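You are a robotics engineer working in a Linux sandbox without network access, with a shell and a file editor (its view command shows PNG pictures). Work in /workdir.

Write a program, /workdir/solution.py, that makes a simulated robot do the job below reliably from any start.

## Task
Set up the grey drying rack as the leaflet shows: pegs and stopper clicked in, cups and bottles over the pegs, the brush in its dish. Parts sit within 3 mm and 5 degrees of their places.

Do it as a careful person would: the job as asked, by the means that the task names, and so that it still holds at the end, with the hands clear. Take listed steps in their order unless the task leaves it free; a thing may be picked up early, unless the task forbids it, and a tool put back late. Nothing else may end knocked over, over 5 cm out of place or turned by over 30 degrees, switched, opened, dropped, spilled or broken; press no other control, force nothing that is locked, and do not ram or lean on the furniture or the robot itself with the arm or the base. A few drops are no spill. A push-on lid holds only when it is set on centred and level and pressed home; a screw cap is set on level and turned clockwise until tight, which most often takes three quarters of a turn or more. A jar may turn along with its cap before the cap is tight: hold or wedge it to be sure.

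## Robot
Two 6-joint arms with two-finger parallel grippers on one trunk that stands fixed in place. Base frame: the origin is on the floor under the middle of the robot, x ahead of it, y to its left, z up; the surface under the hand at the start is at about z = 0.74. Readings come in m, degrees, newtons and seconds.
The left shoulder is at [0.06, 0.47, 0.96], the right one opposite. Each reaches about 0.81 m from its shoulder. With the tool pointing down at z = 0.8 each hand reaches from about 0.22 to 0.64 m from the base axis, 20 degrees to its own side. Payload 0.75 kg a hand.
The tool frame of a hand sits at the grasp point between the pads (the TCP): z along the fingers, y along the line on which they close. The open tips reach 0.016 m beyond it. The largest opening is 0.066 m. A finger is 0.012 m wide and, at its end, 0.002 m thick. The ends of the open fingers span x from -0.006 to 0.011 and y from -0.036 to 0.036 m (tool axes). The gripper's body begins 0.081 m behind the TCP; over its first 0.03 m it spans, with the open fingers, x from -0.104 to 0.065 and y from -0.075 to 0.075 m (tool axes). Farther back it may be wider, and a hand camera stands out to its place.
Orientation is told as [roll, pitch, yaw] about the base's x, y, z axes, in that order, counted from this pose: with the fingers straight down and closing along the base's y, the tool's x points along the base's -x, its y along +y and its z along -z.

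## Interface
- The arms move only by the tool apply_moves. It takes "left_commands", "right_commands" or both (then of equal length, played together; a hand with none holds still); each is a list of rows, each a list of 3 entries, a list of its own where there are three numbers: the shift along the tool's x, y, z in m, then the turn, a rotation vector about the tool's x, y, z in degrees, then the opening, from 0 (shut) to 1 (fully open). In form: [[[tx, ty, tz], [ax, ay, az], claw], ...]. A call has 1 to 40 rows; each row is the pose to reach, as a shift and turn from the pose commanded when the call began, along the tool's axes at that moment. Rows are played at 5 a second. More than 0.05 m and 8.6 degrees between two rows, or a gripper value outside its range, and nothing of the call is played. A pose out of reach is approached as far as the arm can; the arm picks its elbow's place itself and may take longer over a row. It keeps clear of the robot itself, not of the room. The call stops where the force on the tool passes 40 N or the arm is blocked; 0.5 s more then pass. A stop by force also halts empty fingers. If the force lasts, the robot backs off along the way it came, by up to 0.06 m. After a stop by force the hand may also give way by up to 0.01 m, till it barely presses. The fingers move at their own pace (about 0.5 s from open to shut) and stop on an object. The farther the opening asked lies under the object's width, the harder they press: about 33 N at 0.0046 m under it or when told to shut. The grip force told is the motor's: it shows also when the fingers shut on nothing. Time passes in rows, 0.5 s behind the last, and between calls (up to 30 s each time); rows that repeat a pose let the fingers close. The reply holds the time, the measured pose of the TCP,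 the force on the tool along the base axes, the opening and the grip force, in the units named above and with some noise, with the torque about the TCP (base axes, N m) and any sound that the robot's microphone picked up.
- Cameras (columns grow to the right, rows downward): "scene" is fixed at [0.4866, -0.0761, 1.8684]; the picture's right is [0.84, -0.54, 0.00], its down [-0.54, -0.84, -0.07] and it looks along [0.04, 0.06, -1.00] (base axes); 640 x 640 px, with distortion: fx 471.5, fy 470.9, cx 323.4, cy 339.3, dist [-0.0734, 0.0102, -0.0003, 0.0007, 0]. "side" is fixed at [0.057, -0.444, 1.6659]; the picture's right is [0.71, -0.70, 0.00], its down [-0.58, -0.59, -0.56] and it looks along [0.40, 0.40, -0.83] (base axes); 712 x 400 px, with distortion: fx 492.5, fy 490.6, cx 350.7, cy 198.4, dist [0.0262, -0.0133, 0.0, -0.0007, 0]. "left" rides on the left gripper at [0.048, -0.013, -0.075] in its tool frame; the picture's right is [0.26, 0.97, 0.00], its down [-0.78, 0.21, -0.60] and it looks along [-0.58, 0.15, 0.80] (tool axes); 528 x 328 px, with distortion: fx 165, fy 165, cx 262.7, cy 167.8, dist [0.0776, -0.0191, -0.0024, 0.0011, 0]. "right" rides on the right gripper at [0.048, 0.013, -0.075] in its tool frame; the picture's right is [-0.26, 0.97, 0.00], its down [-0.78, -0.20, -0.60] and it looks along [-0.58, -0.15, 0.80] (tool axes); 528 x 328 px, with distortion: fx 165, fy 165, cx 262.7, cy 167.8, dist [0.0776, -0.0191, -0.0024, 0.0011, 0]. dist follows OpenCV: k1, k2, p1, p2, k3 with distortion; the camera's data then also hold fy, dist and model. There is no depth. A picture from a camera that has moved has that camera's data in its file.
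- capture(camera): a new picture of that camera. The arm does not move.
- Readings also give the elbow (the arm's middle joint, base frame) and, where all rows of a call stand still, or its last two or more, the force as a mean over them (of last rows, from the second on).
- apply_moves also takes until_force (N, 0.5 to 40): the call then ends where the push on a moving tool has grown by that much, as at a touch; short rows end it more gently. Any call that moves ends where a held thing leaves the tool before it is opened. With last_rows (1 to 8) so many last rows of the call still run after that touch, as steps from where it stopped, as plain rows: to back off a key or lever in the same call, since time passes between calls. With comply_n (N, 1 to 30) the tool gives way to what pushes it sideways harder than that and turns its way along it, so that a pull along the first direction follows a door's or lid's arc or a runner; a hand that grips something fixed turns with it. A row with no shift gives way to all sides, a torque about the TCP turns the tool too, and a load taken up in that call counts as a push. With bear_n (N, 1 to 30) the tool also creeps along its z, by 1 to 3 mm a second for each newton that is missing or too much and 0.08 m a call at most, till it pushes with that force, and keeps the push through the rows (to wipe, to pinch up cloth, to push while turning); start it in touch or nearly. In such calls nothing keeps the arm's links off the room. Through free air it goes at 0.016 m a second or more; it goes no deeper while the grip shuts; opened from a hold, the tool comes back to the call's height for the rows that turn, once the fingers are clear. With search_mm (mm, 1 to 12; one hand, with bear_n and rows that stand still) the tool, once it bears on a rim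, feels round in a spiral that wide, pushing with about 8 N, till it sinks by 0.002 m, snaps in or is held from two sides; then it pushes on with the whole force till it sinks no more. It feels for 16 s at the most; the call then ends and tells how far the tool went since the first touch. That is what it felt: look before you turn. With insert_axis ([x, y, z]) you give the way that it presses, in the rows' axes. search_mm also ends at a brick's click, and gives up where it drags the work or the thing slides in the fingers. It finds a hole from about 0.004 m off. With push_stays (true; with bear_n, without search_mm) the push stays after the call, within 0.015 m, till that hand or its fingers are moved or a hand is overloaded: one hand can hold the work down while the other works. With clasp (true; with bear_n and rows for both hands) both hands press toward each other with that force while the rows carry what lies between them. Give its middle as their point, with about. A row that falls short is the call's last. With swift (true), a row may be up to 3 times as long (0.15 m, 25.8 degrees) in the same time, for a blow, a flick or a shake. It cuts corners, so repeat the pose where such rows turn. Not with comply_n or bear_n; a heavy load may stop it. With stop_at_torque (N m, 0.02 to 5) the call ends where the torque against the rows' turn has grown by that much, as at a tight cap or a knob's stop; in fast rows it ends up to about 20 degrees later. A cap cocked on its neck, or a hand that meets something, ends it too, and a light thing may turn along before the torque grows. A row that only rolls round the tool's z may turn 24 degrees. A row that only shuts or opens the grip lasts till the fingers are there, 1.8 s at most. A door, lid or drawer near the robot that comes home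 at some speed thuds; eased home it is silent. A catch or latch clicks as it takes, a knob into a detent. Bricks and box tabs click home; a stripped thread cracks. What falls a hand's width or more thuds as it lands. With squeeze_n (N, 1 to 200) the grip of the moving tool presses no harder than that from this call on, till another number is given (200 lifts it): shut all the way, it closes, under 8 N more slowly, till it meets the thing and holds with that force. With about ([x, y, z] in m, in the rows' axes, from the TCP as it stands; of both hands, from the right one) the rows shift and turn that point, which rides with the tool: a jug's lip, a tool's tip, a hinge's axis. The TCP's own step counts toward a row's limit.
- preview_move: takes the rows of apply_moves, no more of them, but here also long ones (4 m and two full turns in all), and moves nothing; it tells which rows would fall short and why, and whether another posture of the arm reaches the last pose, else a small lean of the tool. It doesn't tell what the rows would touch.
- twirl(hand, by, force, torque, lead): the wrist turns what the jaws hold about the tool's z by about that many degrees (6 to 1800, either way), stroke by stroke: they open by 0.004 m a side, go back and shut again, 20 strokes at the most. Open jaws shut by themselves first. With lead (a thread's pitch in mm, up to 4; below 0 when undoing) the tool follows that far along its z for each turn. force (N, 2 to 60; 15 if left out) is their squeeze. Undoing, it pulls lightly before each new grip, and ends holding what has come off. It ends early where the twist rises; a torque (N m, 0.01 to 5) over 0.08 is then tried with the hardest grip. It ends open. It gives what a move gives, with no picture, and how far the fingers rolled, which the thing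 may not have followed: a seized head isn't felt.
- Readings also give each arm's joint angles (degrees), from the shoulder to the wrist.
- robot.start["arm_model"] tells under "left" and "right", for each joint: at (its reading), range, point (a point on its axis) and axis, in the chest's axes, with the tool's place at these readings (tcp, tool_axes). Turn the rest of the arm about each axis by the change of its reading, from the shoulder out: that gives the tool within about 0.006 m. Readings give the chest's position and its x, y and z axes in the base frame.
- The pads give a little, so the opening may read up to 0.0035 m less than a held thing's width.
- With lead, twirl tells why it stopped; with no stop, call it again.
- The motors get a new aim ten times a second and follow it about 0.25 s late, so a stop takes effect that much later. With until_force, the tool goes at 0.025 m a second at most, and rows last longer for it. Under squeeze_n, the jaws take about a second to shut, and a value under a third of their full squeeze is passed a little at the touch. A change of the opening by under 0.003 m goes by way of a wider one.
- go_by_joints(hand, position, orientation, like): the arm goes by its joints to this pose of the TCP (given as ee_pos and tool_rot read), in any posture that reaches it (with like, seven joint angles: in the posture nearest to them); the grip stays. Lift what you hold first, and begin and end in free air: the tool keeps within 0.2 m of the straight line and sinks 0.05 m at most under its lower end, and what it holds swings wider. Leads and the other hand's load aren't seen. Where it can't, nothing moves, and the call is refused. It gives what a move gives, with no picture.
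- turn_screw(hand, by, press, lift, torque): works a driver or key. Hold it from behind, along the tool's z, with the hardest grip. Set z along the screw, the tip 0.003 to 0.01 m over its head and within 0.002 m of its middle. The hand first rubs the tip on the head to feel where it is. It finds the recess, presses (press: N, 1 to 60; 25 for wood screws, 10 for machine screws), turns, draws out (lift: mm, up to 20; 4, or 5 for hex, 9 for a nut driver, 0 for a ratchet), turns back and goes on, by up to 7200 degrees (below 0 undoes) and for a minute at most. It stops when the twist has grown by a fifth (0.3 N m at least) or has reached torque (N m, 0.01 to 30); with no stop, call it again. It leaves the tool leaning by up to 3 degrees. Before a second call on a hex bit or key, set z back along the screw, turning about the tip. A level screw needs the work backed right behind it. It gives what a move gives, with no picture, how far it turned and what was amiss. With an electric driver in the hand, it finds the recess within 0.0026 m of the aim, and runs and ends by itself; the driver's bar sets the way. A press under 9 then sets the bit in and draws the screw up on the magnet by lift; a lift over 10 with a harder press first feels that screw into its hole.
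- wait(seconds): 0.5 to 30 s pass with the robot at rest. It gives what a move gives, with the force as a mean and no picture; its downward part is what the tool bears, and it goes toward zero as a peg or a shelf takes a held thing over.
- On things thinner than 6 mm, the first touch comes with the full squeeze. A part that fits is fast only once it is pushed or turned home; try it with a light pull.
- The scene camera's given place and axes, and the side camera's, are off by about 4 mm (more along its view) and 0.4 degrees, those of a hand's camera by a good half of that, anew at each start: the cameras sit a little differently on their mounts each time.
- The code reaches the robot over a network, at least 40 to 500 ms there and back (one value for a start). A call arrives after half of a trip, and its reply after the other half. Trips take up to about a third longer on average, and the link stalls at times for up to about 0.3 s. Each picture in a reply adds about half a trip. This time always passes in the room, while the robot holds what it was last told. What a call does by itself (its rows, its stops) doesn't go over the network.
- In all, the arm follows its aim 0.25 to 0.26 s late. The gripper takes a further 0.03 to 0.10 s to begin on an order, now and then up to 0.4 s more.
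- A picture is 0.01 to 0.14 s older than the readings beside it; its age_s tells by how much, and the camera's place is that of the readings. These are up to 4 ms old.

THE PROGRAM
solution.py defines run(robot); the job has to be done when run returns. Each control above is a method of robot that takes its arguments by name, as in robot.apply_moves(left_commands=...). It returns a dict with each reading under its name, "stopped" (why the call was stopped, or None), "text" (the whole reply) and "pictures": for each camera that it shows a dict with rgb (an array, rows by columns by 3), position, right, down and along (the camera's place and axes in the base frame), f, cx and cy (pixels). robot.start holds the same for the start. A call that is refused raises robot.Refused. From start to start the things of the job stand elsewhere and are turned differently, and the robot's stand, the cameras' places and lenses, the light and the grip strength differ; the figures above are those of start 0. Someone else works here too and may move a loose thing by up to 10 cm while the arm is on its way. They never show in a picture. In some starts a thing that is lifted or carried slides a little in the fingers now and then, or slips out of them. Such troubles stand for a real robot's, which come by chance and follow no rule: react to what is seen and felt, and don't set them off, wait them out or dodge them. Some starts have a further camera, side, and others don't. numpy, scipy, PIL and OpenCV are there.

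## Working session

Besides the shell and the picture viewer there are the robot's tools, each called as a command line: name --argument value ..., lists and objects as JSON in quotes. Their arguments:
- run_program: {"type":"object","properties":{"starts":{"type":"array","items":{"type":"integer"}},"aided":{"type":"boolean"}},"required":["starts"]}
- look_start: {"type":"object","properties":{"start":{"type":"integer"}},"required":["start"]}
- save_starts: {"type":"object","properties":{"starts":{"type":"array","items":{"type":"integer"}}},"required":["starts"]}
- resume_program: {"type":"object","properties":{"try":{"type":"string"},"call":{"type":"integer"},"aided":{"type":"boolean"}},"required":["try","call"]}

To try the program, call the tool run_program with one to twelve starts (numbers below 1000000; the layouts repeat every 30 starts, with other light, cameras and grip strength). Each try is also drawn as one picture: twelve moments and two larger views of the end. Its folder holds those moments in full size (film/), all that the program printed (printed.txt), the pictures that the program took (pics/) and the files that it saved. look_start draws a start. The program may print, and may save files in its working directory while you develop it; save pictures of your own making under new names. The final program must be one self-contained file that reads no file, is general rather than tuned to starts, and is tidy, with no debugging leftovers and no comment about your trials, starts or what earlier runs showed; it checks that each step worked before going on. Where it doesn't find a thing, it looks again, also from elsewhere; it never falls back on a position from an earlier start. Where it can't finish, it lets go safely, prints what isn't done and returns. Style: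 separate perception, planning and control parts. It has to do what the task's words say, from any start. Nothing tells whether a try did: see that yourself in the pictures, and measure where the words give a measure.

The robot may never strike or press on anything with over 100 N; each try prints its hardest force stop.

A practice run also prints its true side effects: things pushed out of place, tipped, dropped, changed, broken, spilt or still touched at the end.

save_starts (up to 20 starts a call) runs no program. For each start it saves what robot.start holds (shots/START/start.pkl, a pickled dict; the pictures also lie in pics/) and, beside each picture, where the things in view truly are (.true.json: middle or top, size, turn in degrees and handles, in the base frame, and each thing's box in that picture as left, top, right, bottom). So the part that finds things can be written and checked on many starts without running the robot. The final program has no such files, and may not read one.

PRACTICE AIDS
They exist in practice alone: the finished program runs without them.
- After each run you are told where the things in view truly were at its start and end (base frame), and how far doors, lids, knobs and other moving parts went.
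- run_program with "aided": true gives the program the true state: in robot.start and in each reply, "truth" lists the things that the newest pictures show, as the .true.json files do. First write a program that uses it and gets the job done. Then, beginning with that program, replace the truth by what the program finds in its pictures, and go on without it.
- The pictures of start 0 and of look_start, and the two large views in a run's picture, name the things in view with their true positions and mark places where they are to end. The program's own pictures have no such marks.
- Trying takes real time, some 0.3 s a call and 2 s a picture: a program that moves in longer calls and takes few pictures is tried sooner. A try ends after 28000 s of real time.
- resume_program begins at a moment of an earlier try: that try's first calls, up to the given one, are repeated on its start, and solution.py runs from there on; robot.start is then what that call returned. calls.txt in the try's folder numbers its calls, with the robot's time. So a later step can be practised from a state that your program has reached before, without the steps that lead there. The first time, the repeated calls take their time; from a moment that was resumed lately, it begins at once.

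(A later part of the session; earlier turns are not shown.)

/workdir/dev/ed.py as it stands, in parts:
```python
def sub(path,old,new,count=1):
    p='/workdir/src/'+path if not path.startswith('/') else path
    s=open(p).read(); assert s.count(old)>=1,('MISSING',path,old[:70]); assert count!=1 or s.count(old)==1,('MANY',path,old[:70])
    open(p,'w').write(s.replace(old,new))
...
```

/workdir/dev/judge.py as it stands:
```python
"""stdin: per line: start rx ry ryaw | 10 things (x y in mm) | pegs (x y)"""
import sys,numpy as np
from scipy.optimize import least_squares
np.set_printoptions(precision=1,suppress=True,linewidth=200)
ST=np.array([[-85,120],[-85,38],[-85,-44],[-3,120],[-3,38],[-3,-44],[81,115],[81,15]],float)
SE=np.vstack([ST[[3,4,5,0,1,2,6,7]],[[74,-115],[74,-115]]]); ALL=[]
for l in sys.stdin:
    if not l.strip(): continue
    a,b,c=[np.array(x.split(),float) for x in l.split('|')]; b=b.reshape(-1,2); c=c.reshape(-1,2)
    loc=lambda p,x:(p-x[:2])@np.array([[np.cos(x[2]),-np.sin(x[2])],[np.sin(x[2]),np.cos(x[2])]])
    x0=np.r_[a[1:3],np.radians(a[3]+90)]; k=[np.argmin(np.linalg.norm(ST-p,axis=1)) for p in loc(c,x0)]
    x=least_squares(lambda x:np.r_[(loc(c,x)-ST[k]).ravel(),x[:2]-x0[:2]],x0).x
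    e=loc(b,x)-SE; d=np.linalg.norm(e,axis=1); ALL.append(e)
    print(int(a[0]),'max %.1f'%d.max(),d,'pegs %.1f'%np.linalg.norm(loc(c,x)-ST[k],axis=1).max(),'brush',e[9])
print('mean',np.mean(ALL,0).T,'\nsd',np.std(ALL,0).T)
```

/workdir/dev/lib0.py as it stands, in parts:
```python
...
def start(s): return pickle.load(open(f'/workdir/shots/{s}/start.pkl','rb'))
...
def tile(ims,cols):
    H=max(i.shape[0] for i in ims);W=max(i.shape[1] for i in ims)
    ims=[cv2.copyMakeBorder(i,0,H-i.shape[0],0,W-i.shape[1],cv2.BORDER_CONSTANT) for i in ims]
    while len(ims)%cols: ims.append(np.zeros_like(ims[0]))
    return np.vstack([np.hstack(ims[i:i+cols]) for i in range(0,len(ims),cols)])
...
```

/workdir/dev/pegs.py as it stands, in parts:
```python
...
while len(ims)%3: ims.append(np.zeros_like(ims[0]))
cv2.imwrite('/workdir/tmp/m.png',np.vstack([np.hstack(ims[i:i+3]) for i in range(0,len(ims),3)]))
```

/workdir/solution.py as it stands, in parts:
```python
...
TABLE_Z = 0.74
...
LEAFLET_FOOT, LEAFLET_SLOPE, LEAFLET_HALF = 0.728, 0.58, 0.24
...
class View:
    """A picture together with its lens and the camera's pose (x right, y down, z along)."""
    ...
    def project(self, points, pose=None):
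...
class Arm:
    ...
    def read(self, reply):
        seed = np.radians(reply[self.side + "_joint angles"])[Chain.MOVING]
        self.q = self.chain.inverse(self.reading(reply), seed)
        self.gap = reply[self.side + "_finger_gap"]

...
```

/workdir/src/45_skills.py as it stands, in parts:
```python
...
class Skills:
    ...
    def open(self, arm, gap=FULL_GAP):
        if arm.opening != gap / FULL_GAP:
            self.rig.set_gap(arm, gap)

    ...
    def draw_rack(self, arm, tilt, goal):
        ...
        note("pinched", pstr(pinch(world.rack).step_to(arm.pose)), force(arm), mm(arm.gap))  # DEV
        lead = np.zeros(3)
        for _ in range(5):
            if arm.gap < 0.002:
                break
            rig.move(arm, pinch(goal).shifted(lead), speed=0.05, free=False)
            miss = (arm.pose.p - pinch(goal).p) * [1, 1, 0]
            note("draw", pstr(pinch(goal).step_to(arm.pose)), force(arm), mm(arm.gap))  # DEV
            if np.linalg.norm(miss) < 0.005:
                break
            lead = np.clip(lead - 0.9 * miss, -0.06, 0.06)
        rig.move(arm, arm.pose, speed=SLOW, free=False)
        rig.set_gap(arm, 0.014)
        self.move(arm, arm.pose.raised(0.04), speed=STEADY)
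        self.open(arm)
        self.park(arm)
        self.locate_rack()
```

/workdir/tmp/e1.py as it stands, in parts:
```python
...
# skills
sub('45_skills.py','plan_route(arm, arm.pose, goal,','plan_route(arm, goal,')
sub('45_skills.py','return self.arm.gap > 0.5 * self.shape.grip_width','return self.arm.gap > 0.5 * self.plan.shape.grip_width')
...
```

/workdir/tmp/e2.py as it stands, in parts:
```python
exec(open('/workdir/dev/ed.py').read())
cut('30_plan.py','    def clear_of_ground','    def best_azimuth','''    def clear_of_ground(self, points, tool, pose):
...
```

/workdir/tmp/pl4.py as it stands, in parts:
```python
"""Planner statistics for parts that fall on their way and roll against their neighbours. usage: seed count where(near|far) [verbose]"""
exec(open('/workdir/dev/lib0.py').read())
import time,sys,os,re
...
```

```bash
cd /workdir; grep -E "TROUBLE|CARRY|rim|pinched|draw|rack located|PLAN (dish|brush)" runs/024_start203/log.txt | cut -c1-200; cat runs/024_start203/printed.txt; echo "203 370 -7 -86|360 113 365 30 370 -51 279 107 284 25 288 -57 443 113 450 13 452 -117 452 -118|371 -51 289 -57 365 31 283 25 359 113" | python dev/judge.py
```

```text
  64  126.0 PLAN dish [611.1 306.4 744. ] left 20 -17 -115 cost 1.3
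  76  152.1 PLAN dish [255. -70. 740.] right 15 109 36 cost 1.8
  91  184.4 PLAN brush [603.9 451.3 744. ] left 20 -2 -85 cost 0.1
 105  217.9 PLAN brush [255. -70. 740.] right 15 79 -2 cost 0.2
 121  250.2 rim left 10
 128  268.0 pinched [ 0.4 -0.4  0.6] [-0.1  0.  -0.1] [4.4, -7.4, 0.0] 3.7
 129  270.3 draw [26.4 15.6  0.3] [ 0.5 -0.5  1.2] [-0.9, 18.1, 4.5] 3.7
 130  272.9 draw [7.  0.9 0.3] [ 0.4 -0.7  3.4] [2.5, 15.4, 4.8] 3.7
 131  275.1 draw [6.8 0.9 0.4] [ 0.4 -0.7  3.5] [2.8, 15.8, 2.9] 3.7
 132  277.2 draw [-20.7 -10.6   0.6] [ 0.1 -0.1  3.2] [5.3, -1.3, -3.6] 3.7
 133  278.9 draw [-20.3  -9.5   0.5] [-0.5  0.5  2.7] [5.9, -19.4, -7.9] 3.7
 139  289.6 rack located [(array([428.2,  23.4, 753.5]), -4.7, 0.21), (array([370.4,  -7.3, 753.5]), 3.7, 0.84)]
 360  663.3 PLAN dish [ 311.  -291.2  740. ] right 5 35 42 cost 4.1
 482  876.1 PLAN brush [ 332.1 -478.9  740. ] right 15 -2 42 cost 0.0
203 max 2.0 [1.2 0.9 0.8 1.9 1.  1.  0.8 1.1 1.1 2. ] pegs 0.3 brush [-0.8 -1.8]
mean [[ 1.1  0.1 -0.8  1.9  1.  -1.  -0.1 -0.3 -0.7 -0.8]
 [ 0.2 -0.9 -0.   0.1 -0.  -0.1 -0.8 -1.  -0.8 -1.8]] 
sd [[0. 0. 0. 0. 0. 0. 0. 0. 0. 0.]
 [0. 0. 0. 0. 0. 0. 0. 0. 0. 0.]]
```

View /workdir/runs/024_start203/film.png

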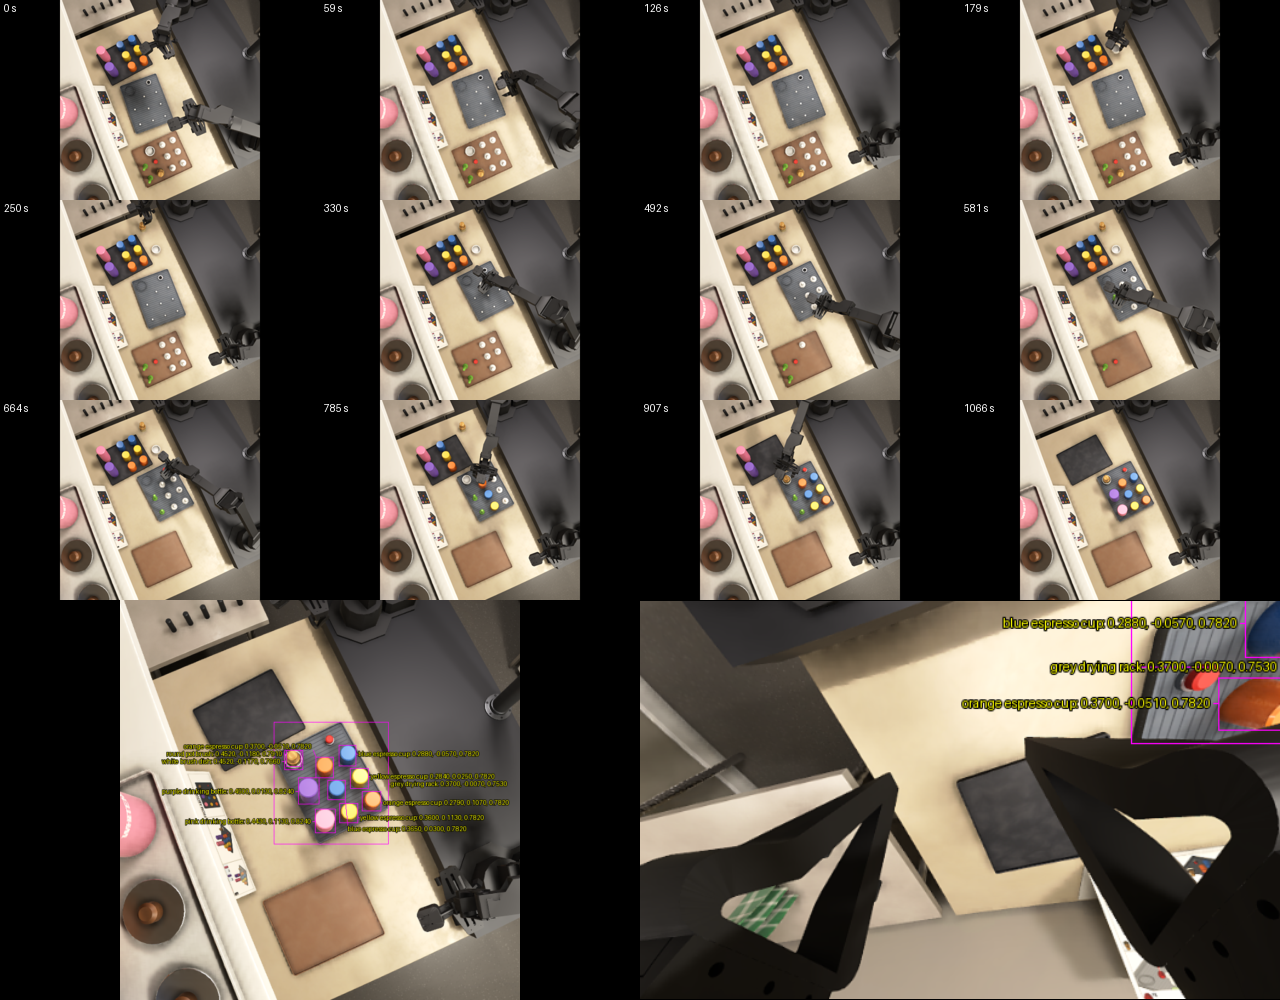

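```bash
cd /workdir; python - <<'E'
exec(open('/workdir/dev/ed.py').read())
sub('45_skills.py','''            if np.linalg.norm(miss) < 0.005:
                break
            lead''','''            if np.linalg.norm(miss) < 0.008:
                break
            lead''')
E
python dev/build.py final; python dev/names.py; grep -n -E "DEV|note\(|open\(|pickle|truth|fault|checkpoint" solution.py | grep -v -E "self\.open\(|skills\.open\(|def open|default"; cat src/00_head.py; grep -n "#" solution.py | grep -v -- "----" | cut -c1-150; rm -rf tmp/src_025; cp -r src tmp/src_025; cp solution.py tmp/solution_025.py
```

```text
2263 lines
long lines []
958:    def learn(self, q, camera, fit, truth, doubt):
959:        """Take in a fit, made from the given camera pose, of a body that is within doubt of truth."""
965:        self.sightings.append((q, self._load(q), camera.inverse() @ fit.pose, truth, weight))
969:            for q, load, seen, truth, weight in self.sightings:
975:                miss = body.step_to(truth)
"""Sets up the drying rack as its leaflet shows.

The rack is drawn close so that both arms can work on it, and is fitted out part by part in the
leaflet's order. The scene camera tells where things are; the hand cameras, calibrated on the rack,
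guide each grasp and each insertion, and check the result.
"""

import cv2
import numpy as np
from scipy.optimize import least_squares
from scipy.spatial.transform import Rotation


15:# What the things look like (metres)
75:# The rack's frame lies in the middle of its ribbed floor, x away from the robot and y to its left.
88:# How much each kind counts as a mark of the rack that it stands on.
92:# The leaflet's steps: each part with its place on the rack.
100:# For each kind: how high above its seat it passes over what it goes on, and where it must be in line.
104:# For what clicks in: how high it sits once started, and the height and finger gap at which it is pressed.
107:# A finger in the tool's frame, y counted outwards from its pad: knee, tip (two corners) and root.
113:# The gripper's body as boxes in the tool's frame: rail, camera, the bracket opposite it, and wrist.
124:# Geometry
329:# Perception: pictures, outlines and model fitting
366:        x, y = np.moveaxis(xy * np.minimum(1.0, 1.9 / radius), -1, 0)   # the lens model holds up to here
1004:        self.vacated = []       # parts as they stood before they were taken
1005:        self.dismissed = []     # what seemed to be a part, but was not there at a closer look
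1097:# Planning: grasps and paths that are within reach and clear of things
1418:# Control: soft arms with friction, steered by their readings
1421:SAG = np.radians([0.0, -1.27, -0.45, 0.0, 0.0, 0.0])    # command minus reading, midway through the slack
1423:FAST, STEADY, SLOW = 0.16, 0.09, 0.03                   # metres a second
1425:CREEP = 0.4                                             # outwards, for each metre that it is held up
1604:# Skills: single actions, each guided and checked by the cameras
1645:    # --- moving about
1675:    # --- calibration
1723:    # --- looking
1843:    # --- taking and putting
1967:    # --- sliding the rack
2000:# The job
2004:PLACING = (0.0016, 0.0018, 0.002, 0.0023)       # how far off its seat a part may be, at each further look
2006:SWINGS = (0, 0, 30, -30, 55, -55)               # how far the grasps are varied at each attempt
2024:    # --- when things go wrong
2060:    # --- getting ready
2077:    # --- moving parts about
2182:    # --- fitting the parts
2202:            return      # earlier parts have had to make room, and go back first
```

```bash
cd /workdir; sed -i 's/\btruth\b/known/g' src/25_calib.py; sed -n 30,69p src/25_calib.py; python dev/build.py final; python dev/names.py; cp -r src/. tmp/src_025/; cp solution.py tmp/solution_025.py
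python - <<'E'
exec(open('/workdir/dev/lib0.py').read())
ims=[]
for s in range(30):
    st=start(s); v=View(st['pictures']['scene'])
    y,z=np.meshgrid(np.linspace(0.26,-0.26,400),np.linspace(0.90,0.74,140))
    P=np.stack([LEAFLET_FOOT+LEAFLET_SLOPE*(z-TABLE_Z),y,z],-1)
    px=v.project(P.reshape(-1,3)); px=px[0] if isinstance(px,tuple) else px
    px=px.reshape(140,400,2).astype(np.float32)
    im=cv2.remap(np.ascontiguousarray(st['pictures']['scene']['rgb'][...,::-1]),px[...,0],px[...,1],cv2.INTER_CUBIC)
    cv2.putText(im,str(s),(3,16),0,0.6,(0,0,255),2); ims.append(im)
cv2.imwrite('/workdir/tmp/m.png',tile(ims,4))
E
```

```text
    def _solve(self, q, load):
        """True tool pose, true camera pose, and the Jacobian of the joints."""
        give = np.r_[0, self.values[6:10], 0] * load
        tool, J = self.chain.forward(q + self.values[:6] + give)
        tool = tool.shifted(self.base)
        return tool, (tool @ self.mount) @ Pose(R=rot(self.values[13:])), J

    def tool(self, q):
        return self._solve(q, self._load(q))[0]

    def camera(self, q):
        return self._solve(q, self._load(q))[1]

    def joints_for(self, goal, seed):
        """The readings at which the tool is truly at goal."""
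        q = self.chain.inverse(goal.shifted(-self.base), seed) - self.values[:6]
        return q - np.r_[0, self.values[6:10], 0] * self._load(q)

    def learn(self, q, camera, fit, known, doubt):
        """Take in a fit, made from the given camera pose, of a body that is within doubt of known."""
        blur = np.diag(np.asarray(doubt, float) ** 2)
        lever = fit.pose.p - camera.p
        carry = np.block([[np.eye(3), np.cross(lever, np.eye(3))], [np.zeros((3, 3)), np.eye(3)]])
        blur += carry @ np.diag(self.PLAY ** 2) @ carry.T
        weight = fit.information @ np.linalg.inv(np.eye(6) + blur @ fit.information)
        self.sightings.append((q, self._load(q), camera.inverse() @ fit.pose, known, weight))
        for _ in range(2):
            normal = np.diag(self.SPREAD ** -2.0)
            pull = -normal @ self.values
            for q, load, seen, known, weight in self.sightings:
                tool, camera, J = self._solve(q, load)
                body = camera @ seen
                J = np.vstack([J[:3] + np.cross(J[3:].T, body.p - tool.p).T, J[3:]])
                turn = np.vstack([np.cross(camera.R.T, body.p - camera.p).T, camera.R])
                A = np.c_[J, (J * load)[:, 1:5], np.eye(6)[:, :3], turn]
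                miss = body.step_to(known)
                damping = 1 / (1 + (miss @ weight @ miss / 40) ** 2) if len(self.sightings) > 3 else 1.0
                normal += damping * A.T @ weight @ A
                pull += damping * A.T @ weight @ miss
            self.values += np.linalg.solve(normal, pull)
2263 lines
long lines []
```

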